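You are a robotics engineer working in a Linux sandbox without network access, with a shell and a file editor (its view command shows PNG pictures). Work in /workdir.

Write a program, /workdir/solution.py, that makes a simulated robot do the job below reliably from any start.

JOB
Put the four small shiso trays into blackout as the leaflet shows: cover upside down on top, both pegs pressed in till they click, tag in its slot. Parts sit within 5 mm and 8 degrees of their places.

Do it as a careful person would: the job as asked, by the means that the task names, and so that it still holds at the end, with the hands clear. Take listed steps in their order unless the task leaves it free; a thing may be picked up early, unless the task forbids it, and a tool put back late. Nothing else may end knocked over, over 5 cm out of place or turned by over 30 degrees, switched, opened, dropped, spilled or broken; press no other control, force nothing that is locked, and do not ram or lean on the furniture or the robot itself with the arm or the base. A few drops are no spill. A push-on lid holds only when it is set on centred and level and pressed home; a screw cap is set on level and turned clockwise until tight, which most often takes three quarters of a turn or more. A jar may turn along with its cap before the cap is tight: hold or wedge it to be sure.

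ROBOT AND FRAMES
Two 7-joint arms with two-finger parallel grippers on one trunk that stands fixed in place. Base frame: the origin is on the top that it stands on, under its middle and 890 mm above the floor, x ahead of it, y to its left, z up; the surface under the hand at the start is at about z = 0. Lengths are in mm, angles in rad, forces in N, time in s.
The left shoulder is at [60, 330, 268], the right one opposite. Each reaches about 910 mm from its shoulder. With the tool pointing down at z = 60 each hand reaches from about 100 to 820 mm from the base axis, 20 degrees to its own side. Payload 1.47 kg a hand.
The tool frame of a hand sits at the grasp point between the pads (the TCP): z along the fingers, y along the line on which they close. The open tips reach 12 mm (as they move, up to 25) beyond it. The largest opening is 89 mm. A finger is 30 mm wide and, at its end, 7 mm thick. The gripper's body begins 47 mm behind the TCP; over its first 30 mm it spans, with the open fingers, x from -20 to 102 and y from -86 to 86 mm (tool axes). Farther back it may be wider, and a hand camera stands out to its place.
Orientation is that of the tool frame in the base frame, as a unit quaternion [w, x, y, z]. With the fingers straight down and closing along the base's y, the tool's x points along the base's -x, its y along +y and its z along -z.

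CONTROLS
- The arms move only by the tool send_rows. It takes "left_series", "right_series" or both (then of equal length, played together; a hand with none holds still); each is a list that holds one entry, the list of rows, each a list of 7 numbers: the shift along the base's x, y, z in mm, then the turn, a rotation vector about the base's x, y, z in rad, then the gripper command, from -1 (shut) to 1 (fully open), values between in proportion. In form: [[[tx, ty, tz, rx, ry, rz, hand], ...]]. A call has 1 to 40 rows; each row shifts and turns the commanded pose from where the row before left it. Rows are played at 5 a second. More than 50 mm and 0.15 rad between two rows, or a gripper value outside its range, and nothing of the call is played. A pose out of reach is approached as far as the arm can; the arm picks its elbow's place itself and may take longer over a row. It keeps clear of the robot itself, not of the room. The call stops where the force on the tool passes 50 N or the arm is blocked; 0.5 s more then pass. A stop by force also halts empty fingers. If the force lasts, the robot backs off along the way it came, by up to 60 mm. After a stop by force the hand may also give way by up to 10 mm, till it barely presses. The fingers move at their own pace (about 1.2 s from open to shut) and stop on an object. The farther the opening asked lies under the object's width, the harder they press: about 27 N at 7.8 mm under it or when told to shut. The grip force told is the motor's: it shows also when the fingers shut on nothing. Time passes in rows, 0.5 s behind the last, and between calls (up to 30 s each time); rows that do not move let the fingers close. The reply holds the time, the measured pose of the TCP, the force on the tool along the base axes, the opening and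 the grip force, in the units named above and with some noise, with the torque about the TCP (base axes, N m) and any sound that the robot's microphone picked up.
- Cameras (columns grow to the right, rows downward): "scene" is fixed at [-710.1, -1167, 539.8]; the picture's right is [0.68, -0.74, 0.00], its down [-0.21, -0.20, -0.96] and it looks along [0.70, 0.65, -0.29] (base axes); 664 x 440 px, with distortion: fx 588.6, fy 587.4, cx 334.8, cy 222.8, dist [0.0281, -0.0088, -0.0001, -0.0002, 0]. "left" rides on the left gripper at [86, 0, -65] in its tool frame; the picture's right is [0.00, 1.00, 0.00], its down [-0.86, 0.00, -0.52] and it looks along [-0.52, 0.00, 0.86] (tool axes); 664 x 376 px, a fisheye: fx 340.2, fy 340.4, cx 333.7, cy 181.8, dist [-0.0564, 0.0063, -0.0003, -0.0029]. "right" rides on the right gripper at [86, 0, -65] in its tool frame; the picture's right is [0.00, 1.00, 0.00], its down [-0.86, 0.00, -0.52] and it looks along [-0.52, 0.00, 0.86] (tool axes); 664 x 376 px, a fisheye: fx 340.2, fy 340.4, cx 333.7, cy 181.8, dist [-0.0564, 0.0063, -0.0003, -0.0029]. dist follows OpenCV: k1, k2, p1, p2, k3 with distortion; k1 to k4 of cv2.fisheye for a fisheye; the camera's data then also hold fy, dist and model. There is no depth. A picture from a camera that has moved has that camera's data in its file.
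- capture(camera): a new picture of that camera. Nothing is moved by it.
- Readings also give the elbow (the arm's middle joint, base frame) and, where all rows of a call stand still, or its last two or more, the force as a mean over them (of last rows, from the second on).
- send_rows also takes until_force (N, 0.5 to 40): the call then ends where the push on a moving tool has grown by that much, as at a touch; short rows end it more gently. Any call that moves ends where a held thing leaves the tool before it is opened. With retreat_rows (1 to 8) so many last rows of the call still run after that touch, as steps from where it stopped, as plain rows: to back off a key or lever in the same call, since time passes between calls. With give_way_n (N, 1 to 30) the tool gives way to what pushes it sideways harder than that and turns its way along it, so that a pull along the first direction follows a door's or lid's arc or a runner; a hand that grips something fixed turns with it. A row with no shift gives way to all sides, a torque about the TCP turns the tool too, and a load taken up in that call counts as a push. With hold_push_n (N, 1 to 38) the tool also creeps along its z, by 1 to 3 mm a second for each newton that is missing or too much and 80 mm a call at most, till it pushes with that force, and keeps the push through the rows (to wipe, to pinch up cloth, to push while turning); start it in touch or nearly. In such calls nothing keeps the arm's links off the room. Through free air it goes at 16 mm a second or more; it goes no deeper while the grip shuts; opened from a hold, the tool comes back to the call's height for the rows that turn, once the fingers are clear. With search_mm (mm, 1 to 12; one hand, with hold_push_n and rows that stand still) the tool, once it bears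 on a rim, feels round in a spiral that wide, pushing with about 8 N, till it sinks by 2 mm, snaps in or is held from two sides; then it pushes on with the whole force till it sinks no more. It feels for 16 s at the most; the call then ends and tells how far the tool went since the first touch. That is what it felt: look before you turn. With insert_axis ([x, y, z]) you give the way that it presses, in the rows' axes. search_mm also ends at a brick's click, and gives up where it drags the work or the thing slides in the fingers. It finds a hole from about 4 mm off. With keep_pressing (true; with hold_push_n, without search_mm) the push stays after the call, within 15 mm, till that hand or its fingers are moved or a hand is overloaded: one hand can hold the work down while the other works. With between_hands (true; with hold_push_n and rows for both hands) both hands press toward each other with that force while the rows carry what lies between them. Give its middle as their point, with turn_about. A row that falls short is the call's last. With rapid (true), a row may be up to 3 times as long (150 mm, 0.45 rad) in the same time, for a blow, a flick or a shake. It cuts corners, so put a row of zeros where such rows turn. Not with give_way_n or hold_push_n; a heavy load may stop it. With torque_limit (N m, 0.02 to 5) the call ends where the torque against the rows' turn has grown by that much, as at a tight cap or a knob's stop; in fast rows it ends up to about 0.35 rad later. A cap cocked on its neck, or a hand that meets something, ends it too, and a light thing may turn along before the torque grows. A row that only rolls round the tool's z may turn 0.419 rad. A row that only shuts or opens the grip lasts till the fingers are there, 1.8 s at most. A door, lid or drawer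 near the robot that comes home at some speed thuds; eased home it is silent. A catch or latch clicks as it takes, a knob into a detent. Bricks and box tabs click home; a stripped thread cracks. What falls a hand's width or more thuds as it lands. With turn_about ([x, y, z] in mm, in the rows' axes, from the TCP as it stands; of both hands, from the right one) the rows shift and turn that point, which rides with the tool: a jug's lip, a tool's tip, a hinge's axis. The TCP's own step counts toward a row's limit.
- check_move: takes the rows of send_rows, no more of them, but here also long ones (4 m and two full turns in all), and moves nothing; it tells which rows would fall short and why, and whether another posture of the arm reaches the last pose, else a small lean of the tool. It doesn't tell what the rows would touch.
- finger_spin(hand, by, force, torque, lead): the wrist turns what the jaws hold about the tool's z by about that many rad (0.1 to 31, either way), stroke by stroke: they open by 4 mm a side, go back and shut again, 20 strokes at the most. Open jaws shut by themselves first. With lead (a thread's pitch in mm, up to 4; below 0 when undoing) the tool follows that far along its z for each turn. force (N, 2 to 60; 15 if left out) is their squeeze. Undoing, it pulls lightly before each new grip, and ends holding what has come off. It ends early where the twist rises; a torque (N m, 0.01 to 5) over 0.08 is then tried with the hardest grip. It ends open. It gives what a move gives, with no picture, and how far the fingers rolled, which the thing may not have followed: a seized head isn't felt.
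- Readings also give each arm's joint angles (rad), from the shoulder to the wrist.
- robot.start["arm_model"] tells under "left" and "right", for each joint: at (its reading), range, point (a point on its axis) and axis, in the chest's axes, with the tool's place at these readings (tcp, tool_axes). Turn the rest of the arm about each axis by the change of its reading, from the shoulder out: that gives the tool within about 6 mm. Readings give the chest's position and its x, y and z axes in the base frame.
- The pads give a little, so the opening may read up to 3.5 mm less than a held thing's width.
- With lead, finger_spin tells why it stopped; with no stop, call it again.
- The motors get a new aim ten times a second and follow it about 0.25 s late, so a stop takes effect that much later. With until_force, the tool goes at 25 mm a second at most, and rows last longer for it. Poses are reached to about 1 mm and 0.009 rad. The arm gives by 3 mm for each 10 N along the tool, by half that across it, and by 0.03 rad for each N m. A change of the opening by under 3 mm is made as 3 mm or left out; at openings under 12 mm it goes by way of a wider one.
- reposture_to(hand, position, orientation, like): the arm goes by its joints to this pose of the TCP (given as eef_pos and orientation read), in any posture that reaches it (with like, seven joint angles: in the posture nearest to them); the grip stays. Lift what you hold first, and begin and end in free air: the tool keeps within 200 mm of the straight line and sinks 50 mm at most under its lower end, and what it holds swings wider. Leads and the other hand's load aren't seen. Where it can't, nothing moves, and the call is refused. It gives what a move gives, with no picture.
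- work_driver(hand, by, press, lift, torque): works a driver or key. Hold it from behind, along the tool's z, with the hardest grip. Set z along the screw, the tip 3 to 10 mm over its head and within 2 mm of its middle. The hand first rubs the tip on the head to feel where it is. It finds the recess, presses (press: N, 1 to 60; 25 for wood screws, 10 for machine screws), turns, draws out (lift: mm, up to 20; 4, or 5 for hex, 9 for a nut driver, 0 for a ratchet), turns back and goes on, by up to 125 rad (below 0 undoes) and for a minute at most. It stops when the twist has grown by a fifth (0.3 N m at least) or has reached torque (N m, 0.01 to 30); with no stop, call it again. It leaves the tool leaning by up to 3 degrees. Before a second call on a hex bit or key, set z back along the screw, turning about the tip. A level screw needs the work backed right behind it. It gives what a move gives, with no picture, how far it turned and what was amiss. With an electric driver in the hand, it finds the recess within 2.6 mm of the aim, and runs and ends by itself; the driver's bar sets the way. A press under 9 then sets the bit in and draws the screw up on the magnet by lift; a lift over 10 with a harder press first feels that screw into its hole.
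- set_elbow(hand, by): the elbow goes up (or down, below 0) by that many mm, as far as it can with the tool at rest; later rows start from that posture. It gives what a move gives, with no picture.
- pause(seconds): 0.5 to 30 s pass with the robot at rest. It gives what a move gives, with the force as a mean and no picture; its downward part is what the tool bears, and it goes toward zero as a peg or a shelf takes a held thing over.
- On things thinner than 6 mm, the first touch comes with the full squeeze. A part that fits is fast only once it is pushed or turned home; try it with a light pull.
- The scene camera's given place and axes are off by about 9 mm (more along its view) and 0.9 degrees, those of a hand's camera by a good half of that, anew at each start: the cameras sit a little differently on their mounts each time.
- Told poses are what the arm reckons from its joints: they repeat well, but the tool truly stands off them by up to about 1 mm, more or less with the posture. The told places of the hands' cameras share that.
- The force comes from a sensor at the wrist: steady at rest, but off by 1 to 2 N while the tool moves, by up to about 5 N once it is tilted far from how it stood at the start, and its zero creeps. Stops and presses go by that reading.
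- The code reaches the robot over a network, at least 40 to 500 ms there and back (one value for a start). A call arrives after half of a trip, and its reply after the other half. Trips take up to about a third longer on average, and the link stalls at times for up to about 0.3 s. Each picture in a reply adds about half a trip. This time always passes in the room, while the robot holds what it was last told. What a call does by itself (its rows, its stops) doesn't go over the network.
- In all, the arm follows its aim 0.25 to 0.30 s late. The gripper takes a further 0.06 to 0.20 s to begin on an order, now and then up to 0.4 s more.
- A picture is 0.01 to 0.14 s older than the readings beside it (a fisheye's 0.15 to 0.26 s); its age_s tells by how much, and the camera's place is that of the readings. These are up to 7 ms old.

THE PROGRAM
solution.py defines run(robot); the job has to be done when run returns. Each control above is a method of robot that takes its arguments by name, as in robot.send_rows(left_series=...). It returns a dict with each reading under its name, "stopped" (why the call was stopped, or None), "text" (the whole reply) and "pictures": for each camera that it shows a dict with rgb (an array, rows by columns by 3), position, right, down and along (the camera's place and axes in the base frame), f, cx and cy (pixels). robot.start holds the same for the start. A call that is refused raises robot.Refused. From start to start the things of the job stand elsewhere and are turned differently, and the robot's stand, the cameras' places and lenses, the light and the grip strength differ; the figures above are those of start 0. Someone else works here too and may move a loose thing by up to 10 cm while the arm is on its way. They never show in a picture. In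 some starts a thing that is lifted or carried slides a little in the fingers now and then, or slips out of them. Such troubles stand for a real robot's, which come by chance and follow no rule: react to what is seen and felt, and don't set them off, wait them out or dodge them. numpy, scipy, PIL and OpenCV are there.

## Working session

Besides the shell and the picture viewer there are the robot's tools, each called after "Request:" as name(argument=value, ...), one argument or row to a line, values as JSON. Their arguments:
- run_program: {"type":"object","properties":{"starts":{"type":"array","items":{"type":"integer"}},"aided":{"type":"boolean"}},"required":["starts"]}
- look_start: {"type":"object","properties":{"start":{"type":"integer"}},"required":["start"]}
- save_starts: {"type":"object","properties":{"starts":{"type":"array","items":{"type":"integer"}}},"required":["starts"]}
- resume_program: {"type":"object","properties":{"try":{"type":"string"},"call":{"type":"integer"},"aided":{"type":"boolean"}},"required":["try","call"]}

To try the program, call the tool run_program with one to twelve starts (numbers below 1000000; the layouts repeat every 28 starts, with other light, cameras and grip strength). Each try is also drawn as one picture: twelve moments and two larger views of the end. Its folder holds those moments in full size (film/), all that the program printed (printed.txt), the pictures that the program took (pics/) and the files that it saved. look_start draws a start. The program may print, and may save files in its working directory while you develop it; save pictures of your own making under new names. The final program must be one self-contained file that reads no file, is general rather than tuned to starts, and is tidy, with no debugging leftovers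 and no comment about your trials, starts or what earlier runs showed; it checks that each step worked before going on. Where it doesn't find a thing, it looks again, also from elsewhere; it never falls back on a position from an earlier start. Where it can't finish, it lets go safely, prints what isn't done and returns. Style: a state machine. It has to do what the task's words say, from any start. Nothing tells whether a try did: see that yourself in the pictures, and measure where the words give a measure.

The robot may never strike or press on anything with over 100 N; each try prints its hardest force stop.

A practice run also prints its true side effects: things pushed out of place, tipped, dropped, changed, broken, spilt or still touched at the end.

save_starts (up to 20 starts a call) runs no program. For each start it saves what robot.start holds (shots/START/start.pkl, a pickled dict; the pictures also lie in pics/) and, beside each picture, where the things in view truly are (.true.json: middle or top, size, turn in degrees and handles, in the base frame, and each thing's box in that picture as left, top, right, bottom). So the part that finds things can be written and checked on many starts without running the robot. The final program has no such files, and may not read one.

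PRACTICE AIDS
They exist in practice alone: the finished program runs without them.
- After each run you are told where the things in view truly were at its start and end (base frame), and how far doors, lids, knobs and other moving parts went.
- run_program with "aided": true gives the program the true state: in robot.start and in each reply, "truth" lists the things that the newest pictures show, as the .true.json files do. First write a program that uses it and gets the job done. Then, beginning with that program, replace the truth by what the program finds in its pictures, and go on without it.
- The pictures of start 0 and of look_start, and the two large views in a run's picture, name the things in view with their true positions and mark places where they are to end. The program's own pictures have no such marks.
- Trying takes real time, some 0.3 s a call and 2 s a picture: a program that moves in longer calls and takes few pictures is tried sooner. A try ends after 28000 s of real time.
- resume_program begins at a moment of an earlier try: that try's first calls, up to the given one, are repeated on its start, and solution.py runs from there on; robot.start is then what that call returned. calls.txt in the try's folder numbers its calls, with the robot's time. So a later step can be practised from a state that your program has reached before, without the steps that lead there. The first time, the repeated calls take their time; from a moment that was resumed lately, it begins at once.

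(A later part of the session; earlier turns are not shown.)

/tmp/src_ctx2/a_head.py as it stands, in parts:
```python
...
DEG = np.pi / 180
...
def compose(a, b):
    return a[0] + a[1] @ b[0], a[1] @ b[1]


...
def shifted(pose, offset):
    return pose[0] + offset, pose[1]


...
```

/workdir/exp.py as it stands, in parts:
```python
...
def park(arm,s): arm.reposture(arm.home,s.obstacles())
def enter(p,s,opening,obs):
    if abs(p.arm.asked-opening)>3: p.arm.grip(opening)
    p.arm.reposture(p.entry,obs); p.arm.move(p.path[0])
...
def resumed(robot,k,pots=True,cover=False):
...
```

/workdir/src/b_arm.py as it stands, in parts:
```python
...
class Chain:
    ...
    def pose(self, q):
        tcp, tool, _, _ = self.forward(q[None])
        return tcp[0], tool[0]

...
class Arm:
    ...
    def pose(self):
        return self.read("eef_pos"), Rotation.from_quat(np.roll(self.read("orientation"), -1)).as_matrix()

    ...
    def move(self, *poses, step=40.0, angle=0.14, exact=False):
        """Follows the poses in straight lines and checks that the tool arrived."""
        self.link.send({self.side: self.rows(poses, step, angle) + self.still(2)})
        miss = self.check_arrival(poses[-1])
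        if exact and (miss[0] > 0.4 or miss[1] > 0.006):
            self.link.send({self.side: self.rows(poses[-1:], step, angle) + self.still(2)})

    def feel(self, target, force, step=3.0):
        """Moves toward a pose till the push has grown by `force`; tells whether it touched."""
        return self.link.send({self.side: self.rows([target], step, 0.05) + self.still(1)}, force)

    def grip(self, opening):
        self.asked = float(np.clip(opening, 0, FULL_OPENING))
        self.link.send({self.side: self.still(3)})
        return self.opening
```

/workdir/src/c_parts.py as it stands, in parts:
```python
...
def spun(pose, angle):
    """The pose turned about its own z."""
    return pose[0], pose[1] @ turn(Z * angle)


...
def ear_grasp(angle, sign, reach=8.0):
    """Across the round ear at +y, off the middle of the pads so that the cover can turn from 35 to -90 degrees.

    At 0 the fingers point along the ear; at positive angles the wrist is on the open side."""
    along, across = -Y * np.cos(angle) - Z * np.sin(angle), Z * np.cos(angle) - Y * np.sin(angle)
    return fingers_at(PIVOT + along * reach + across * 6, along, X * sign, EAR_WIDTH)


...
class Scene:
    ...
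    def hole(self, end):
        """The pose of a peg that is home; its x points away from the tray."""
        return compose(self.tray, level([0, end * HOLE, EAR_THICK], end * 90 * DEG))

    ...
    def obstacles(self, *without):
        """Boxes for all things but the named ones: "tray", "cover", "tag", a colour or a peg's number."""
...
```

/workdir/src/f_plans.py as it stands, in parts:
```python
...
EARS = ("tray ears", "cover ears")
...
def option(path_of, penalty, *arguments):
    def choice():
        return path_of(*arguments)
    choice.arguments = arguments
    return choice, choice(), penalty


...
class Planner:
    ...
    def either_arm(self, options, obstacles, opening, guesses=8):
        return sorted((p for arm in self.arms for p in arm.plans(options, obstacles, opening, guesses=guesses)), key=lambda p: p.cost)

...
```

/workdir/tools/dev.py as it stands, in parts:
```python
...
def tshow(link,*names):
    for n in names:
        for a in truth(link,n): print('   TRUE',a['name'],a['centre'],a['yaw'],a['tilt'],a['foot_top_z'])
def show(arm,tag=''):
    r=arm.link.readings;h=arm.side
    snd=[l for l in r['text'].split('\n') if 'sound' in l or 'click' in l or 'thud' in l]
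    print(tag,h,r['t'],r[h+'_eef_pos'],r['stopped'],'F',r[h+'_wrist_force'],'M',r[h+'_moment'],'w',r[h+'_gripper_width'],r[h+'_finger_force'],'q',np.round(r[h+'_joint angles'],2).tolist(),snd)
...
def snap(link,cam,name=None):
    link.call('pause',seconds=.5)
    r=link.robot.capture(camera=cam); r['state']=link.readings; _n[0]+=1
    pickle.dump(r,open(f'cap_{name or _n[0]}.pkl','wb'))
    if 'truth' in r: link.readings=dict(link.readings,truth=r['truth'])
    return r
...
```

```bash
cd /workdir; cat tools/dev.py tools/exp_base.py /tmp/e7.py /tmp/scenes.py tools/mk.sh tools/off.py
```

```text
# ---- dev helpers
import pickle, time
np.set_printoptions(suppress=True,precision=2,linewidth=200)
def truth(link,name):
    return [t for t in link.readings['truth'] if name in t['name'] and 'trigger' not in t['name']]
def tshow(link,*names):
    for n in names:
        for a in truth(link,n): print('   TRUE',a['name'],a['centre'],a['yaw'],a['tilt'],a['foot_top_z'])
def show(arm,tag=''):
    r=arm.link.readings;h=arm.side
    snd=[l for l in r['text'].split('\n') if 'sound' in l or 'click' in l or 'thud' in l]
    print(tag,h,r['t'],r[h+'_eef_pos'],r['stopped'],'F',r[h+'_wrist_force'],'M',r[h+'_moment'],'w',r[h+'_gripper_width'],r[h+'_finger_force'],'q',np.round(r[h+'_joint angles'],2).tolist(),snd)
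_n=[0]
def snap(link,cam,name=None):
    link.call('pause',seconds=.5)
    r=link.robot.capture(camera=cam); r['state']=link.readings; _n[0]+=1
    pickle.dump(r,open(f'cap_{name or _n[0]}.pkl','wb'))
    if 'truth' in r: link.readings=dict(link.readings,truth=r['truth'])
    return r
def true_pose(t,flipped=False):
    n,c,y=t['name'],np.array(t['centre'],float),t['yaw']*DEG
    if 'watering' in n: return level(c-heading(y-90*DEG)*9+Z*20,y-90*DEG)
    if 'cover' in n: return compose(level(c-Z*20,y-90*DEG),TURNED_OVER) if t['tilt']>90 or flipped else level(c+Z*20,y-90*DEG)
    if 'shiso' in n: return level([c[0],c[1],c[2]-31.5],y)
    if 'tag' in n: return level(c-Z*25,y-90*DEG)
    if 'board' in n: return level([c[0],c[1],8],y+90*DEG)
    if 'peg' in n:
        if t['tilt']<30: return level(c,y)
        a=heading(y); return c,np.column_stack([Z,np.cross(a,Z),a])
def true_scene(link):
    s=Scene(); T=lambda n:truth(link,n)
    s.tray,s.cover,s.tag,s.board=[true_pose(T(n)[0]) for n in ('watering','cover','crop tag','board')]
    s.pegs=[true_pose(t) for t in T('rim peg')]
    s.pots=dict(zip(('pink','purple','orange','blue'),sorted([true_pose(t) for t in T('shiso')],key=lambda p:(p[0][0]>380,p[0][1]))))
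    t=T('leaflet')[0]; b=T('bottle')[0]
    s.fixed=[Box(np.array(t['centre'])+[-48,0,0],[6,420,282],turn(Y*20*DEG)),Box(np.array(t['centre'])+[48,0,0],[100,420,265]),Box(b['centre'],b['size'],turn(Z*b['yaw']*DEG),20)]
    s.fixed+=[Box(compose(s.board,level([-138,285,10],0))[0],[24,100,22],s.board[1]),Box(compose(s.board,level([-138,400,13],0))[0],[18,30,26],s.board[1])]
    return s
def set_homes(link,obstacles):
    for arm in link.arms.values():
        p=arm.chain.base*[1,1,0]+heading(arm.outward*78*DEG)*330+Z*350
        arm.home=arm.plans([(0,[(p,pointing_down(a*DEG))],0) for a in range(0,360,45)],obstacles,89,arm.other.column())[0].entry
def see(link,s,arm,name,tag=None):
    snap(link,arm.side,tag)
    def near(n,old,**k):
        c=[true_pose(t,**k) for t in truth(link,n)]
        return min(c,key=lambda p:np.linalg.norm(p[0]-old[0])) if c else old
    def branch(new,old,per):
        d=rotvec(new[1].T@old[1])[2]; return spun(new,np.round(d/per)*per)
    if name in SEATS: s.pots[name]=branch(near('shiso',s.pots[name]),s.pots[name],np.pi/2)
    elif name=='tray': s.tray=near('watering',s.tray)
    elif name=='cover': s.cover=branch(near('cover',s.cover,flipped=s.cover[1][2,2]<0),s.cover,np.pi)
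    elif name=='tag': s.tag=branch(near('crop tag',s.tag),s.tag,np.pi)
def park(arm,s): arm.reposture(arm.home,s.obstacles())
def enter(p,s,opening,obs):
    if abs(p.arm.asked-opening)>3: p.arm.grip(opening)
    p.arm.reposture(p.entry,obs); p.arm.move(p.path[0])
def pots(link,s,P):
    for col in SEATS:
      for attempt in range(3):
        try:
            p=P.pot(col)[0]; a=p.arm; park(a.other,s); enter(p,s,44,s.obstacles())
            see(link,s,a,col,col+'0'); path=p.choice()
            t=a.feel(path[1],6,step=5); a.grip(0); show(a,'grip')
            a.move(path[2],step=25); a.move(*path[3:5]); snap(link,a.side,col+'2')
            a.move(shifted(path[5],Z*13),step=20,exact=True); t=a.feel(shifted(path[5],-Z*3),3,step=2); print(col,'final',t,a.pose[0]-path[5][0],a.force)
            a.grip(44); a.move(path[6]); s.pots[col]=s.seat(col); see(link,s,a,col,col+'3'); break
        except Slipped as e:
            print('SLIP',e); a.grip(44); a.move(shifted(a.pose,Z*30)); see(link,s,a,col,col+'s')
    tshow(link,'shiso','watering')
def cover(link,s,P):
    for attempt in range(3):
        try:
            p=P.cover()[0]; a=p.arm; print(a.side,p.choice.arguments); park(a.other,s); enter(p,s,40,s.obstacles())
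            see(link,s,a,'cover','c0'); path=p.choice()
            t=a.feel(path[1],5,step=5); show(a,f'down {t}'); a.grip(0); show(a,'grip')
            a.move(*path[2:RAISED+1],step=20,angle=.08); snap(link,a.side,'c1'); show(a,'hang'); tshow(link,'cover')
            a.move(*path[RAISED+1:TRIPPED],step=25,angle=.1); snap(link,a.side,'c2'); show(a,'over'); tshow(link,'cover')
            t=a.feel(shifted(path[TRIPPED],-Z*50),3,step=5); show(a,f'low {t} {a.pose[0]-path[TRIPPED][0]}'); a.move(path[TRIPPED])
            for k in range(TRIPPED+1,len(path)-2):
                a.move(path[k],step=15,angle=.06); snap(link,a.side,f'c{k}'); show(a,f'k{k}'); tshow(link,'cover','watering')
            a.move(between(path[-3],path[-2],.8),step=15); t=a.feel(shifted(path[-2],-Z*3),4,step=2); show(a,f'touch {t} {path[-2][0]}')
            a.grip(40); a.move(path[-1]); s.cover=s.lid(); see(link,s,a,'cover','c20'); tshow(link,'cover','watering'); print('tray',s.tray[0]); return
        except Slipped as e:
            print('SLIP',e); a.grip(40); a.move(shifted(a.pose,Z*30)); see(link,s,a,'cover','cs'); tshow(link,'cover')
def resumed(robot,k,pots=True,cover=False):
    link=Link(robot)
    st=pickle.loads(__import__('base64').b64decode(SCENES[k])); keep=link.readings
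    link.readings=dict(keep,truth=st); s=true_scene(link); link.readings=keep
    set_homes(link,s.obstacles())
    for a in link.arms.values(): a.asked=a.opening
    if pots:
        for col in SEATS: s.pots[col]=s.seat(col)
    if cover: s.cover=s.lid()
    return link,s,Planner(link,s)
def peg(link,s,P,n,end):
    p=P.peg(n,end)[0]; a=p.arm; print(a.side,p.choice.arguments); park(a.other,s); enter(p,s,32,s.obstacles())
    snap(link,a.side,f'p{n}0'); path=p.choice()
    t=a.feel(path[1],5,step=5); a.grip(0); show(a,'grip')
    a.move(path[2],step=15); a.move(*path[3:5]); snap(link,a.side,f'p{n}1'); tshow(link,'peg')
    home=shifted(path[5],-Z*4)
    a.move(shifted(home,Z*24),step=15,exact=True); snap(link,a.side,f'p{n}2')
    for f in (4,8,11,14,17,20,24,28):
        t=a.feel(shifted(home,-Z*12),f,step=1.5); show(a,f'press {f} {t} {a.pose[0]-home[0]}')
    snap(link,a.side,f'p{n}3'); tshow(link,'peg','cover','watering')
    a.grip(32); a.move(path[6]); snap(link,a.side,f'p{n}4'); tshow(link,'peg','cover','watering'); s.pegs[n]=s.hole(end)
def squeeze(link,s,P,end):
    lid=spun(s.lid(),0 if end>0 else np.pi)
    def path(sign):
        t=compose(lid,ear_grasp(-90*DEG,sign,9)); return [shifted(t,Z*60),t]
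    p=P.either_arm([option(path,0,sg) for sg in (1,-1)],s.obstacles(*EARS),46,20)[0]; a=p.arm; park(a.other,s); enter(p,s,46,s.obstacles())
    snap(link,a.side,f's{end}0'); t=a.feel(p.path[1],4,step=5); show(a,f'down {t}'); a.grip(0); show(a,'squeeze'); a.grip(46); a.move(p.path[0]); snap(link,a.side,f's{end}1'); tshow(link,'cover','watering')
def tag(link,s,P):
    p=P.tag()[0]; a=p.arm; print(a.side,p.choice.arguments); park(a.other,s); enter(p,s,20,s.obstacles())
    snap(link,a.side,'t0'); path=p.choice()
    t=a.feel(path[1],5,step=5); a.grip(0); show(a,'grip')
    a.move(path[2],step=15); a.move(*path[3:5]); snap(link,a.side,'t1'); tshow(link,'crop tag')
    home=path[5]
    a.move(shifted(home,Z*30),step=15,exact=True); snap(link,a.side,'t2')
    for f in (3,6,10):
        t=a.feel(shifted(home,-Z*12),f,step=1.5); show(a,f'press {f} {t} {a.pose[0]-home[0]}')
    a.grip(20); a.move(path[6]); snap(link,a.side,'t4'); tshow(link,'crop tag','cover','watering')
def run(robot):
    link,s,P=resumed(robot,3,cover=True)
    oc=link.call
    def call(name,**k):
        r=oc(name,**k); snd=[l for l in r['text'].split('\n') if 'sound' in l or 'click' in l or 'thud' in l]
        if snd: print('SOUND',snd,{k:v for k,v in r.items() if 'sound' in k})
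        return r
    link.call=call
    squeeze(link,s,P,1); squeeze(link,s,P,-1)
    peg(link,s,P,0,1); peg(link,s,P,1,-1); tag(link,s,P)
    for a in link.arms.values(): park(a,s)
    snap(link,'scene','end')
SCENES={3: 'gASV/wQAAAAAAABdlCh9lCiMBG5hbWWUjBRzcXVhcmUgd2F0ZXJpbmcgdHJheZSMBmNlbnRyZZRdlChHQHSwAAAAAABHwGaAAAAAAABHQDwAAAAAAABljAN5YXeUR8BWgAAAAAAAjAR0aWx0lEsAjARzaXpllF2UKEdAcmAAAAAAAEdAcCAAAAAAAEdARAAAAAAAAGV1fZQoaAKMEHNtYWxsIHNoaXNvIHRyYXmUaARdlChHQHHQAAAAAABHQGrgAAAAAABHQEQAAAAAAABlaAZHwFMAAAAAAABoB0sAaAhdlChHQFrAAAAAAABHQFrAAAAAAABHQE+AAAAAAABldX2UKGgCjBBzbWFsbCBzaGlzbyB0cmF5lGgEXZQoR0B6cAAAAAAAR0BLgAAAAAAAR0BEAAAAAAAAZWgGRwAAAAAAAAAAaAdLAGgIXZQoR0BawAAAAAAAR0BawAAAAAAAR0BPgAAAAAAAZXV9lChoAowQc21hbGwgc2hpc28gdHJheZRoBF2UKEdAcdAAAAAAAEdAS4AAAAAAAEdARAAAAAAAAGVoBkdAVsAAAAAAAGgHSwBoCF2UKEdAWsAAAAAAAEdAWsAAAAAAAEdAT4AAAAAAAGV1fZQoaAKMEHNtYWxsIHNoaXNvIHRyYXmUaARdlChHQHzwAAAAAABHQHQAAAAAAABHQEAAAAAAAABlaAZHwFqAAAAAAABoB0sAaAhdlChHQFrAAAAAAABHQFrAAAAAAABHQE+AAAAAAABldX2UKGgCjBFzcXVhcmUgY292ZXIgdHJheZRoBF2UKEdAcUAAAAAAAEfAgiAAAAAAAEdAPAAAAAAAAGVoBkdAVkAAAAAAAGgHSwBoCF2UKEdAcmAAAAAAAEdAbgAAAAAAAEdARAAAAAAAAGV1fZQoaAKMCGNyb3AgdGFnlGgEXZQoR0BnYAAAAAAAR0BpAAAAAAAAR0BCgAAAAAAAZWgGR8BWgAAAAAAAaAdLAGgIXZQoR0BHAAAAAAAAR0AIAAAAAAAAR0BJAAAAAAAAZXV9lChoAowHcmltIHBlZ5RoBF2UKEdAZ2AAAAAAAEdAXMAAAAAAAEdAPQAAAAAAAGVoBkfAVoAAAAAAAGgHSwBoCF2UKEdAMgAAAAAAAEdAMgAAAAAAAEdAQgAAAAAAAGV1fZQoaAKMB3JpbSBwZWeUaARdlChHQGdgAAAAAABHQEuAAAAAAABHQD0AAAAAAABlaAZHwFaAAAAAAABoB0sAaAhdlChHQDIAAAAAAABHQDIAAAAAAABHQEIAAAAAAABldX2UKGgCjA5taXN0aW5nIGJvdHRsZZRoBF2UKEdAbeAAAAAAAEdAdrAAAAAAAEdAXIAAAAAAAGVoBkdAZUAAAAAAAGgHSwBoCF2UKEdAWIAAAAAAAEdAUgAAAAAAAEdAbKAAAAAAAGV1fZQoaAKMD3RyYXkgd29yayBib2FyZJRoBF2UKEdAdFAAAAAAAEfAaQAAAAAAAEdAMQAAAAAAAGVoBkfAVoAAAAAAAGgHSwBoCF2UKEdAjMAAAAAAAEdAdAAAAAAAAEdAQQAAAAAAAGV1fZQoaAKMEGJsYWNrb3V0IGxlYWZsZXSUaARdlChHQILAAAAAAABHwGjAAAAAAABHQGCgAAAAAABlaAZHwFZAAAAAAABoB0sAaAhdlChHQHpAAAAAAABHQGggAAAAAABHQHCQAAAAAABldWUu'}
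#!/bin/bash
# dev build: src + dev helpers + exp.py
cd /workdir; cat src/[a-y]_*.py tools/dev.py ${1:-exp.py} > solution.py; python3 -c "import ast;ast.parse(open('solution.py').read())"
"""offline helpers: library + mock robot"""
import glob,pickle,json
src=''.join(open(f).read() for f in sorted(glob.glob('/workdir/src/[a-y]_*.py')))
exec(src+open('/workdir/tools/dev.py').read())
np.set_printoptions(suppress=True,precision=2,linewidth=200)
class Mock:
    class Refused(Exception): pass
    def __init__(s,k):
        s.start=pickle.load(open(f'/workdir/shots/{k}/start.pkl','rb'))
        T={}
        for f in glob.glob(f'/workdir/shots/{k}/pics/*.true.json'):
            j=json.load(open(f))
            for t in (j if isinstance(j,list) else j['things']): T[(t['name'],tuple(t['centre']))]=t
        s.start['truth']=list(T.values())
```

```bash
cd /workdir; ls runs | tail -30; cat runs/022*/printed.txt | head -60; python3 - <<'E'
import pickle,glob
r=pickle.load(open(sorted(glob.glob('runs/022*/cap_p03.pkl'))[0],'rb'))
print(r.keys()); print(r['text']); print(r['state'].keys()); print(r['state']['text'])
E
grep -n -i "click\|sound" runs/022*/calls.txt | head; cat /tmp/t3.py /tmp/t4.py; cat tools/cam.py tools/cm.py tools/summ.py
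```

```text
003_start4
004_start0
005_start0
006_start0
007_start3
008_start3
009_start3
010_start3
011_start3
012_start3
013_start3
014_start3
015_start3
016_start3
017_start3
018_start3
019_start3
020_start3
021_start3
022_start3
down False right 217.5 [341.0, -320.0, 67.3] None F [0.0, -0.4, 0.1] M [0.06, 0.0, -0.01] w 45.9 0.1 q [-0.02, -0.32, 0.06, 2.9, 0.03, 0.57, 1.58] []
squeeze right 219.4 [340.4, -319.8, 67.5] None F [0.6, -0.3, 0.0] M [0.07, -0.06, 0.05] w 25.9 28.1 q [-0.02, -0.32, 0.06, 2.9, 0.03, 0.57, 1.58] []
   TRUE square cover tray [340.0, -180.0, 68.0] -90.0 180 [48.0, 88.0]
   TRUE square watering tray [331.0, -180.0, 28.0] -90.0 0 [8.0, 48.0]
down False right 235.3 [339.3, -39.6, 67.7] None F [0.0, 0.1, -0.1] M [-0.01, -0.01, -0.01] w 45.6 0.0 q [0.27, 0.08, 0.52, 2.49, -0.07, 0.58, 2.43] []
squeeze right 237.3 [339.8, -39.5, 68.1] None F [0.4, 0.0, 0.1] M [0.1, -0.04, 0.02] w 25.9 28.5 q [0.27, 0.08, 0.52, 2.49, -0.06, 0.58, 2.42] []
   TRUE square cover tray [340.0, -180.0, 68.0] -90.0 180 [48.0, 88.0]
   TRUE square watering tray [331.0, -180.0, 28.0] -90.0 0 [8.0, 48.0]
right (1.0471975511965976, 0.0, -1, 0.0)
grip right 256.7 [190.7, 112.7, 59.4] None F [0.2, -0.1, 0.1] M [0.04, 0.02, 0.0] w 17.6 27.9 q [0.94, 0.26, 0.34, 2.27, -0.15, 0.63, 1.92] []
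   TRUE rim peg [339.0, -314.0, 124.0] -150.0 0 [106.0, 143.0]
   TRUE rim peg [187.0, 55.0, 29.0] -90.0 0 [11.0, 47.0]
press 4 True [ 0.3   0.   10.83] right 272.6 [340.3, -318.0, 95.0] stopped in row 12 (right hand): the force on the tool changed by as much as was asked; the commanded pose now lies on the row's line, as far along as the tool got F [0.8, -0.1, -2.0] M [0.03, -0.1, -0.01] w 17.6 27.3 q [0.24, -0.44, -0.23, 2.88, -0.15, 0.7, 1.72] []
press 8 True [0.4  0.1  5.33] right 275.1 [340.4, -317.9, 89.5] stopped in row 9 (right hand): the force on the tool changed by as much as was asked; the commanded pose now lies on the row's line, as far along as the tool got F [0.0, 0.3, 1.0] M [0.0, 0.01, 0.0] w 17.6 28.3 q [0.24, -0.42, -0.23, 2.88, -0.14, 0.67, 1.72] []
press 11 True [0.7  0.1  4.83] right 276.9 [340.7, -317.9, 89.0] stopped in row 5 (right hand): the force on the tool changed by as much as was asked; the commanded pose now lies on the row's line, as far along as the tool got F [-0.1, 0.3, 2.1] M [-0.01, 0.04, -0.01] w 17.6 27.7 q [0.24, -0.41, -0.23, 2.88, -0.14, 0.67, 1.72] []
press 14 True [0.7  0.1  0.03] right 279.5 [340.7, -317.9, 84.2] stopped in row 9 (right hand): the force on the tool changed by as much as was asked; the commanded pose now lies on the row's line, as far along as the tool got F [-0.2, -0.3, 0.7] M [0.07, -0.07, -0.01] w 17.6 28.8 q [0.24, -0.4, -0.23, 2.89, -0.14, 0.65, 1.71] []
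press 17 True [ 0.4   0.2  -0.17] right 281.5 [340.4, -317.8, 84.0] stopped in row 7 (right hand): the force on the tool changed by as much as was asked; the commanded pose now lies on the row's line, as far along as the tool got F [0.0, -0.2, 1.1] M [0.07, -0.04, 0.01] w 17.6 28.2 q [0.24, -0.39, -0.22, 2.88, -0.14, 0.65, 1.72] []
press 20 True [ 0.3   0.2  -4.07] right 284.1 [340.3, -317.8, 80.1] stopped in row 9 (right hand): the force on the tool changed by as much as was asked; the commanded pose now lies on the row's line, as far along as the tool got F [-0.9, -0.3, 1.4] M [0.06, -0.03, -0.01] w 17.3 28.0 q [0.24, -0.38, -0.22, 2.89, -0.14, 0.63, 1.72] []
press 24 False [ 1.    0.2  -4.17] right 286.2 [341.0, -317.8, 80.0] None F [-9.0, -1.2, 19.0] M [0.09, 0.16, 0.06] w 17.3 28.2 q [0.24, -0.38, -0.22, 2.89, -0.14, 0.63, 1.71] []
press 28 False [ 1.7  -0.2  -6.37] right 288.4 [341.7, -318.2, 77.8] None F [-9.7, -2.8, 31.1] M [0.06, 0.44, 0.23] w 17.3 28.5 q [0.24, -0.37, -0.23, 2.89, -0.13, 0.61, 1.7] []
   TRUE rim peg [342.0, -314.0, 53.0] -150.0 0 [35.0, 71.0]
   TRUE rim peg [187.0, 55.0, 29.0] -90.0 0 [11.0, 47.0]
   TRUE square cover tray [341.0, -181.0, 69.0] -90.0 179 [47.0, 90.0]
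   TRUE square watering tray [332.0, -180.0, 29.0] -90.0 1 [7.0, 50.0]
Traceback (most recent call last):
  File "solution.py", line 929, in run
    peg(link,s,P,0,1); peg(link,s,P,1,-1); tag(link,s,P)
    ~~~^^^^^^^^^^^^^^
  File "solution.py", line 903, in peg
    a.grip(32); a.move(path[6]); snap(link,a.side,f'p{n}4'); tshow(link,'peg','cover','watering'); s.pegs[n]=s.hole(end)
                ~~~~~~^^^^^^^^^
  File "solution.py", line 463, in move
    miss = self.check_arrival(poses[-1])
  File "solution.py", line 457, in check_arrival
    raise Unreachable(f"the {self.side} hand fell short by {miss[0]:.0f} mm")
<run_path>.Unreachable: the right hand fell short by 15 mm
dict_keys(['stopped', 'text', 'taken', 'truth', 'pictures', 'state'])
taken
dict_keys(['stopped', 'text', 't', 'left_eef_pos', 'left_orientation', 'left_wrist_force', 'left_mean force', 'left_moment', 'left_gripper_width', 'left_finger_force', 'left_joint angles', 'left_elbow', 'right_eef_pos', 'right_orientation', 'right_wrist_force', 'right_mean force', 'right_moment', 'right_gripper_width', 'right_finger_force', 'right_joint angles', 'right_elbow', 'chest position', 'chest axes', 'truth', 'pictures'])
t: 289.7
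left_eef_pos: [128.6, 652.7, 349.8]
left_orientation: [0.0, -0.706, 0.708, -0.001]
left_wrist_force: [0.0, -0.4, 0.5]
left_mean force: [-0.04, -0.33, 0.42]
left_moment: [0.04, 0.01, 0.0]
left_gripper_width: 43.5
left_finger_force: 0.0
left_joint angles: [-0.707, -0.579, -0.469, 2.15, -0.25, 1.522, -2.669]
left_elbow: [-48.0, 269.0, 539.2]
right_eef_pos: [342.2, -318.2, 77.7]
right_orientation: [-0.003, 0.708, -0.706, -0.002]
right_wrist_force: [-9.1, -2.3, 31.0]
right_mean force: [-9.68, -2.4, 31.18]
right_moment: [0.1, 0.45, 0.23]
right_gripper_width: 17.3
right_finger_force: 28.1
right_joint angles: [0.239, -0.367, -0.23, 2.89, -0.129, 0.611, 1.7]
right_elbow: [6.9, -354.9, 559.8]
chest position: [0.0, 0.0, 267.9]
chest axes: [[1.0, 0.0, 0.0003], [0.0, 1.0, -0.0003], [-0.0003, 0.0003, 1.0]]
exec(open('/workdir/tools/off.py').read())
import sys
def c(ps): return f'{ps[0].arm.side[0]}{ps[0].cost:.1f}' if ps else 'NONE'
for k in map(int,sys.argv[1:]):
    t0=time.process_time()
    link=Link(Mock(k)); s=true_scene(link); set_homes(link,s.obstacles()); P=Planner(link,s)
    for a in link.arms.values(): link.readings=dict(link.readings,**{a.side+'_joint angles':a.home})
    out=[]
    for col in SEATS:
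        out.append(c(P.pot(col))); s.pots[col]=s.seat(col)
    t1=time.process_time()
    f=P.turn_over()
    out.append('flip '+(f'{f[0].arm.side[0]} {f[0].cost:.1f} {f[1].cost:.1f} {f[2].cost:.1f} d{np.abs(f[0].exit-f[1].entry).max():.1f} {f[1].choice[0][:2]} {yaw_of(f[1].choice)/DEG:.0f}' if f else 'NONE'))
    t2=time.process_time()
    if f:
        r=P.cover(lambda:f[1].choice,s.lid); out.append(f'carry {r[0]:.1f} {r[1].path[0][1][2,2]:.2f} {r[2].path[0][1][2,2]:.2f}')
    s.cover=s.lid()
    for n in (0,1):
        out.append(('S' if stands(s.pegs[n]) else 'L')+':'+'/'.join(c(P.peg(n,e)) for e in (1,-1)))
    s.pegs=[s.hole(1),s.hole(-1)]
    out.append('press '+c(P.press(0,1))+' '+c(P.press(1,-1))); out.append('tag '+c(P.tag()))
    print(k,*out,f't {t1-t0:.0f} {t2-t1:.0f} {time.process_time()-t2:.0f}',flush=True)
exec(open('/workdir/tools/off.py').read())
import sys
for k in map(int,sys.argv[1:]):
    link=Link(Mock(k)); s=true_scene(link); set_homes(link,s.obstacles()); P=Planner(link,s)
    for a in link.arms.values(): link.readings=dict(link.readings,**{a.side+'_joint angles':a.home})
    for col in SEATS: s.pots[col]=s.seat(col)
    t0=time.process_time(); ps=P.cover()
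    if not ps: print(k,'NONE',f'{time.process_time()-t0:.0f}s',flush=True); continue
    p=ps[0]; print(k,p.arm.side,f'{p.cost:.1f}',[np.round(np.array(a,float),1).tolist() for a in p.choice.arguments],f'slack {p.arm.chain.slack(p.postures).min():.2f} agil {p.arm.chain.agility(p.postures).min():.2f} n{len(ps)} {time.process_time()-t0:.0f}s',flush=True)
import numpy as np, cv2
def project(p,P):
    P=np.asarray(P,float)-np.asarray(p['position'])
    M=np.array([p['right'],p['down'],p['along']])
    q=P@M.T
    d=p['dist']
    if p['model']=='fisheye':
        r=np.hypot(q[...,0],q[...,1])+1e-12
        th=np.arctan2(r,q[...,2]); t2=th*th
        td=th*(1+t2*(d[0]+t2*(d[1]+t2*(d[2]+t2*d[3]))))
        x,y=q[...,0]/r*td,q[...,1]/r*td
    else:
        x,y=q[...,0]/q[...,2],q[...,1]/q[...,2]; r2=x*x+y*y
        k=1+r2*(d[0]+r2*(d[1]+r2*d[4]))
        x,y=x*k+2*d[2]*x*y+d[3]*(r2+2*x*x),y*k+d[2]*(r2+2*y*y)+2*d[3]*x*y
    return np.stack([p['f']*x+p['cx'],p['fy']*y+p['cy']],-1)
def plane(p,o,u,v,w,h,res):
    a=(np.arange(int(w/res))+.5)*res-w/2; b=(np.arange(int(h/res))+.5)*res-h/2
    P=np.asarray(o,float)+a[None,:,None]*np.asarray(u,float)+b[:,None,None]*np.asarray(v,float)
    m=project(p,P).astype(np.float32)
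    return cv2.remap(p['rgb'],m[...,0],m[...,1],cv2.INTER_CUBIC)
def top(p,x,y,z,w,h,res): return plane(p,[x,y,z],[0,-1,0],[-1,0,0],w,h,res)
import sys,pickle
from PIL import Image, ImageDraw
# usage: cm.py out cols scale run names...
out,cols,sc,run=sys.argv[1],int(sys.argv[2]),float(sys.argv[3]),sys.argv[4]
import glob
run=glob.glob(f'runs/{run}*')[0]
ims=[]
for n in sys.argv[5:]:
    try: r=pickle.load(open(f'{run}/cap_{n}.pkl','rb'))
    except FileNotFoundError: continue
    c,p=list(r['pictures'].items())[0]
    im=Image.fromarray(p['rgb'])
    if c!='scene': im=im.rotate(180)
    im=im.resize((int(im.width*sc),int(im.height*sc)),Image.LANCZOS)
    ImageDraw.Draw(im).text((3,3),n,fill=(255,255,0)); ims.append(im)
w=max(i.width for i in ims);h=max(i.height for i in ims)
W=Image.new('RGB',(w*cols,h*((len(ims)+cols-1)//cols)))
for i,im in enumerate(ims): W.paste(im,(w*(i%cols),h*(i//cols)))
W.save(out)
import json,glob,pickle
for s in range(28):
    th={}
    for f in glob.glob(f'shots/{s}/pics/*.true.json'):
        for t in json.load(open(f))['things']:
            th[(t['name'],tuple(t['centre']))]=t
    st=pickle.load(open(f'shots/{s}/start.pkl','rb'))
    print('---',s, st['left_eef_pos'],st['right_eef_pos'],st['pictures']['scene']['position'], st['chest position'])
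    for k in sorted(th):
        t=th[k]
        if 'trigger' in k[0]: continue
        print('   ',t['name'],t['centre'],t.get('size'),t.get('yaw'),t.get('tilt'))
```

View /workdir/start0/pics/000_scene.png

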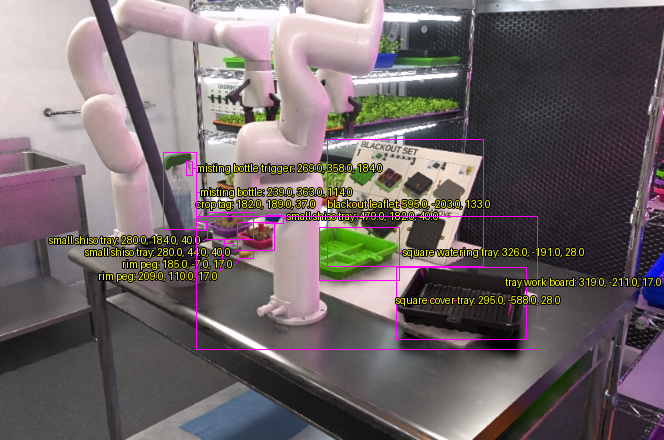

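```bash
cd /workdir; ls runs/022*; tail -22 runs/022*/calls.txt | cut -c1-250; grep -il "thud\|click" runs/*/printed.txt runs/*/calls.txt; grep -h -i "thud\|click" runs/*/printed.txt | head -5 | cut -c1-400; python3 tools/summ.py | grep -E "^---|peg|tag|watering|board" | cut -c1-120 | head -60
```

```text
calls.txt
cap_p00.pkl
cap_p01.pkl
cap_p02.pkl
cap_p03.pkl
cap_s-10.pkl
cap_s-11.pkl
cap_s10.pkl
cap_s11.pkl
film
film.png
pics
printed.txt
solution.py
145 254.8 s send_rows
146 256.7 s send_rows
147 259.3 s send_rows
148 262.9 s send_rows
149 264.3 s pause
150 264.5 s capture
151 266.6 s send_rows
152 267.9 s send_rows
153 269.1 s pause
154 269.4 s capture
155 272.6 s send_rows
156 275.1 s send_rows
157 276.9 s send_rows
158 279.5 s send_rows
159 281.5 s send_rows
160 284.1 s send_rows
161 286.2 s send_rows
162 288.4 s send_rows
163 289.7 s pause
164 289.9 s capture
165 292.6 s send_rows
166 294.2 s send_rows
--- 0 [418.6, 198.2, 319.3] [358.5, -157.3, 335.5] [ -710.1 -1167.    539.8] [0.3, -0.1, 268.1]
    crop tag [182.0, 189.0, 37.0] [46.0, 3.0, 50.0] -90.0 0
    rim peg [185.0, -7.0, 17.0] [18.0, 18.0, 36.0] 174.0 90
    rim peg [209.0, 110.0, 17.0] [18.0, 18.0, 36.0] -83.0 90
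    square watering tray [326.0, -191.0, 28.0] [294.0, 258.0, 40.0] -90.0 0
    tray work board [319.0, -211.0, 17.0] [920.0, 320.0, 34.0] -90.0 0
--- 1 [339.9, 193.4, 348.5] [372.4, -123.4, 321.1] [ -39.8 -290.8 1196.3] [-0.0, -0.0, 267.9]
    crop tag [187.0, 200.0, 37.0] [46.0, 3.0, 50.0] -90.0 0
    rim peg [171.0, 19.0, 17.0] [18.0, 18.0, 36.0] 17.0 90
    rim peg [185.0, 145.0, 17.0] [18.0, 18.0, 36.0] 152.0 90
    square watering tray [331.0, -180.0, 28.0] [294.0, 258.0, 40.0] -90.0 0
    tray work board [325.0, -200.0, 17.0] [920.0, 320.0, 34.0] -90.0 0
--- 2 [489.6, 452.9, 325.0] [389.1, -46.2, 293.1] [ -571.3 -1648.    652.7] [-0.1, 0.1, 268.0]
    crop tag [186.0, 259.0, 37.0] [46.0, 3.0, 50.0] -91.0 0
    rim peg [148.0, 121.0, 9.0] [18.0, 18.0, 36.0] -179.0 90
    rim peg [185.0, 174.0, 29.0] [18.0, 18.0, 36.0] -91.0 0
    square watering tray [325.0, -123.0, 28.0] [294.0, 258.0, 40.0] -91.0 0
    tray work board [318.0, -143.0, 17.0] [920.0, 320.0, 34.0] -91.0 0
--- 3 [341.0, 192.6, 337.2] [371.9, -124.3, 320.9] [-192.5  584.8 1284.3] [0.1, -0.1, 267.9]
    crop tag [187.0, 200.0, 37.0] [46.0, 3.0, 50.0] -90.0 0
    rim peg [187.0, 55.0, 29.0] [18.0, 18.0, 36.0] -90.0 0
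    rim peg [187.0, 115.0, 29.0] [18.0, 18.0, 36.0] -90.0 0
    square watering tray [331.0, -180.0, 28.0] [294.0, 258.0, 40.0] -90.0 0
    tray work board [325.0, -200.0, 17.0] [920.0, 320.0, 34.0] -90.0 0
--- 4 [334.8, 319.4, 362.3] [462.0, -27.0, 359.8] [ -33.9  126.1 1145. ] [-0.0, -0.2, 268.0]
    crop tag [187.0, 300.0, 37.0] [46.0, 3.0, 50.0] -90.0 0
    rim peg [187.0, 117.0, 17.0] [18.0, 18.0, 36.0] -106.0 90
    rim peg [187.0, 215.0, 29.0] [18.0, 18.0, 36.0] -90.0 0
    square watering tray [318.0, -75.0, 28.0] [294.0, 258.0, 40.0] 8.0 0
    tray work board [325.0, -100.0, 17.0] [920.0, 320.0, 34.0] -90.0 0
--- 5 [421.6, 190.4, 310.1] [444.2, -131.7, 276.7] [-214.3  291.6  948.3] [-0.1, 0.0, 268.0]
    crop tag [187.0, 200.0, 37.0] [46.0, 3.0, 50.0] -90.0 0
    rim peg [187.0, 115.0, 29.0] [18.0, 18.0, 36.0] -90.0 0
    rim peg [208.0, 53.0, 17.0] [18.0, 18.0, 36.0] 169.0 90
    square watering tray [324.0, -210.0, 28.0] [294.0, 258.0, 40.0] 86.0 0
    tray work board [325.0, -200.0, 17.0] [920.0, 320.0, 34.0] -90.0 0
--- 6 [431.0, 474.0, 287.8] [388.4, -50.6, 323.9] [-16.8 775.  786.5] [-0.0, 0.1, 268.0]
    crop tag [187.0, 300.0, 37.0] [46.0, 3.0, 50.0] -90.0 0
    rim peg [178.0, 115.0, 17.0] [18.0, 18.0, 36.0] 157.0 90
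    rim peg [187.0, 215.0, 29.0] [18.0, 18.0, 36.0] -90.0 0
    square watering tray [291.0, -102.0, 28.0] [294.0, 258.0, 40.0] -165.0 0
    tray work board [325.0, -100.0, 17.0] [920.0, 320.0, 34.0] -90.0 0
--- 7 [67.9, 730.2, 337.4] [389.7, 36.6, 331.6] [ -42.2  -43.8 1218.9] [-0.0, 0.0, 268.0]
    crop tag [185.0, 498.0, 37.0] [46.0, 3.0, 50.0] -91.0 0
    rim peg [183.0, 413.0, 29.0] [18.0, 18.0, 36.0] -91.0 0
    rim peg [192.0, 254.0, 17.0] [18.0, 18.0, 36.0] 109.0 90
    square watering tray [261.0, 65.0, 28.0] [294.0, 258.0, 40.0] -166.0 0
    tray work board [313.0, 95.0, 17.0] [920.0, 320.0, 34.0] -91.0 0
--- 8 [418.8, 197.4, 287.7] [364.6, -142.8, 342.8] [ -49.3 -529.1 1153. ] [0.0, 0.1, 267.8]
    crop tag [179.0, 166.0, 37.0] [46.0, 3.0, 50.0] -90.0 0
    rim peg [191.0, -12.0, 17.0] [18.0, 18.0, 36.0] -62.0 90
    rim peg [208.0, 42.0, 17.0] [18.0, 18.0, 36.0] -177.0 90
    square watering tray [324.0, -214.0, 28.0] [294.0, 258.0, 40.0] -90.0 0
    tray work board [318.0, -234.0, 17.0] [920.0, 320.0, 34.0] -90.0 0
--- 9 [424.7, 184.4, 280.2] [417.8, -199.2, 311.5] [-111.9 -134.9 1068. ] [0.1, -0.0, 268.0]
    crop tag [187.0, 200.0, 37.0] [46.0, 3.0, 50.0] -90.0 0
    rim peg [170.0, -84.0, 17.0] [18.0, 18.0, 36.0] -179.0 90
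    rim peg [187.0, 55.0, 29.0] [18.0, 18.0, 36.0] 15.0 0
    square watering tray [331.0, -180.0, 28.0] [294.0, 258.0, 40.0] -90.0 0
    tray work board [325.0, -200.0, 17.0] [920.0, 320.0, 34.0] -90.0 0
```

```bash
cd /workdir; cat > /tmp/e8.py <<'E'
def peg(link,s,P,n,end):
    p=P.peg(n,end)[0]; a=p.arm; print(a.side,p.choice.arguments); park(a.other,s); enter(p,s,32,s.obstacles())
    snap(link,a.side,f'p{n}0'); path=p.choice()
    t=a.feel(path[1],5,step=5); a.grip(0); show(a,'grip')
    a.move(path[2],step=15); a.move(*path[3:5]); snap(link,a.side,f'p{n}1'); tshow(link,'peg')
    home=shifted(path[5],-Z*4)
    a.move(shifted(home,Z*24),step=15,exact=True); snap(link,a.side,f'p{n}2')
    for f in ((9,12,14,16) if n==0 else (15,)):
        t=a.feel(shifted(home,-Z*12),f,step=1.5); show(a,f'press {f} {t} {a.pose[0]-home[0]}')
        if a.pose[0][2]-home[0][2]<1: break
    snap(link,a.side,f'p{n}3'); tshow(link,'peg','cover','watering')
    t=a.feel(shifted(a.pose,Z*6),3,step=1); show(a,f'pull {t} {a.pose[0]-home[0]}')
    snap(link,a.side,f'p{n}5'); tshow(link,'peg','cover','watering')
    t=a.feel(shifted(home,-Z*12),12,step=1.5); show(a,f'press again {t} {a.pose[0]-home[0]}')
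    a.grip(32); a.move(path[6]); snap(link,a.side,f'p{n}4'); tshow(link,'peg','cover','watering'); s.pegs[n]=s.hole(end)
def squeeze(link,s,P,end):
    lid=spun(s.lid(),0 if end>0 else np.pi)
    def path(sign):
        t=compose(lid,ear_grasp(-90*DEG,sign,9)); return [shifted(t,Z*60),t]
    p=P.either_arm([option(path,0,sg) for sg in (1,-1)],s.obstacles(*EARS),46,20)[0]; a=p.arm; park(a.other,s); enter(p,s,46,s.obstacles())
    snap(link,a.side,f's{end}0'); t=a.feel(p.path[1],4,step=5); show(a,f'down {t}'); a.grip(0); show(a,'squeeze'); a.grip(46); a.move(p.path[0]); snap(link,a.side,f's{end}1'); tshow(link,'cover','watering')
def tag(link,s,P):
    p=P.tag()[0]; a=p.arm; print(a.side,p.choice.arguments); park(a.other,s); enter(p,s,20,s.obstacles())
    snap(link,a.side,'t0'); path=p.choice()
    t=a.feel(path[1],5,step=5); a.grip(0); show(a,'grip')
    a.move(path[2],step=15); a.move(*path[3:5]); snap(link,a.side,'t1'); tshow(link,'crop tag')
    home=path[5]
    a.move(shifted(home,Z*30),step=15,exact=True); snap(link,a.side,'t2')
    for f in (3,6,10):
        t=a.feel(shifted(home,-Z*12),f,step=1.5); show(a,f'press {f} {t} {a.pose[0]-home[0]}')
    a.grip(20); a.move(path[6]); snap(link,a.side,'t4'); tshow(link,'crop tag','cover','watering')
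def run(robot):
    link,s,P=resumed(robot,3,cover=True)
    oc=link.call
    def call(name,**k):
        r=oc(name,**k); snd=[l for l in r['text'].split('\n') if not l.startswith(('left_','right_','t:','chest','stopped in'))]
        if snd: print('EXTRA',snd)
        return r
    link.call=call
    squeeze(link,s,P,1); squeeze(link,s,P,-1)
    peg(link,s,P,0,1); peg(link,s,P,1,-1); tag(link,s,P)
    for a in link.arms.values(): park(a,s)
    snap(link,'scene','end')
E
cat tools/exp_base.py /tmp/scenes.py /tmp/e8.py > exp.py; tools/mk.sh
```

```text
(no output)
```

Request:
resume_program(
  try="021_start3",
  call=115,
  aided=true,
)

```text
start 3: the program crashed; ended at 355 s after 89 calls; force stops 0; side effects: dark tag is still touched; picture: runs/023_start3/film.png
truly, at the start (base frame, mm): square watering tray middle [331.0, -180.0, 28.0], turned -90.0 degrees; small shiso tray middle [285.0, 215.0, 40.0], turned -76.0 degrees; small shiso tray middle [423.0, 55.0, 40.0], turned 0.0 degrees; small shiso tray middle [285.0, 55.0, 40.0], turned 91.0 degrees; small shiso tray middle [463.0, 320.0, 32.0], turned -106.0 degrees; square cover tray middle [276.0, -580.0, 28.0], turned 89.0 degrees; crop tag middle [187.0, 200.0, 37.0], turned -90.0 degrees; rim peg middle [187.0, 115.0, 29.0], turned -90.0 degrees; rim peg middle [187.0, 55.0, 29.0], turned -90.0 degrees; misting bottle trigger middle [269.0, 358.0, 184.0], turned to -0.0 degrees (shut 0.0, open 20.0); misting bottle middle [239.0, 363.0, 114.0], turned 170.0 degrees; tray work board middle [325.0, -200.0, 17.0], turned -90.0 degrees; blackout leaflet middle [600.0, -198.0, 133.0], turned -89.0 degrees
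truly, at the end (base frame, mm): square watering tray middle [331.0, -180.0, 28.0], turned -90.0 degrees; square cover tray middle [340.0, -179.0, 68.0], turned -90.0 degrees; crop tag middle [186.0, 200.0, 99.0], turned -90.0 degrees; misting bottle middle [239.0, 363.0, 114.0], turned 170.0 degrees; tray work board middle [325.0, -200.0, 17.0], turned -90.0 degrees
truly, parts that move: misting bottle trigger turns from 0 (shut) to 20 (open) degrees: -0 at the start, -0 to -0 on the way, -0 at the end
-0.16, 2.48, 0.01, 0.65, -0.78] []
   TRUE rim peg [340.0, -45.0, 61.0] 29.0 3 [43.0, 80.0]
   TRUE square cover tray [340.0, -179.0, 68.0] -90.0 180 [48.0, 88.0]
   TRUE square watering tray [331.0, -180.0, 28.0] -90.0 0 [8.0, 48.0]
EXTRA ["right joints allow a turn about the tool's z of: [3.84, -2.269]"]
press again True [0.7  1.   4.33] right 330.0 [340.7, -41.0, 88.5] stopped in row 7 (right hand): the force on the tool changed by as much as was asked; the commanded pose now lies on the row's line, as far along as the tool got F [0.2, 2.2, 1.9] M [0.1, 0.07, 0.0] w 17.3 27.5 q [0.96, 0.01, -0.16, 2.48, 0.01, 0.64, -0.78] []
EXTRA ["right joints allow a turn about the tool's z of: [3.84, -2.269]"]
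EXTRA ["right joints allow a turn about the tool's z of: [3.84, -2.269]"]
   TRUE rim peg [340.0, -46.0, 61.0] 28.0 2 [42.0, 79.0]
   TRUE square cover tray [340.0, -179.0, 68.0] -90.0 180 [48.0, 88.0]
   TRUE square watering tray [331.0, -180.0, 28.0] -90.0 0 [8.0, 48.0]
right (0.0, 1, 3.141592653589793, 0)
EXTRA ["right joints allow a turn about the tool's z of: [3.84, -2.269]"]
EXTRA ["right joints allow a turn about the tool's z of: [0.0, 0.0]"]
EXTRA ["right joints allow a turn about the tool's z of: [0.175, -1.92]"]
EXTRA ["right joints allow a turn about the tool's z of: [0.175, -1.92]"]
grip right 353.5 [187.0, 200.3, 72.0] None F [1.4, -0.2, 0.5] M [0.01, 0.08, -0.02] w 2.7 24.3 q [1.26, 0.45, 0.08, 1.92, -0.04, 0.77, 2.94] []
EXTRA ['right hand out of reach, approached as far as the arm can: row 5 (row 5: the arm would meet the other arm; short by 4.0 mm and 0.0 rad)', "right joints allow a turn about the tool's z of: [0.0, 0.0]"]
Traceback (most recent call last):
  File "solution.py", line 933, in run
    peg(link,s,P,0,1); peg(link,s,P,1,-1); tag(link,s,P)
                                           ~~~^^^^^^^^^^
  File "solution.py", line 918, in tag
    a.move(path[2],step=15); a.move(*path[3:5]); snap(link,a.side,'t1'); tshow(link,'crop tag')
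    ~~~~~~^^^^^^^^^^^^^^^^^
  File "solution.py", line 463, in move
    miss = self.check_arrival(poses[-1])
  File "solution.py", line 457, in check_arrival
    raise Unreachable(f"the {self.side} hand fell short by {miss[0]:.0f} mm")
<run_path>.Unreachable: the right hand fell short by 31 mm
```

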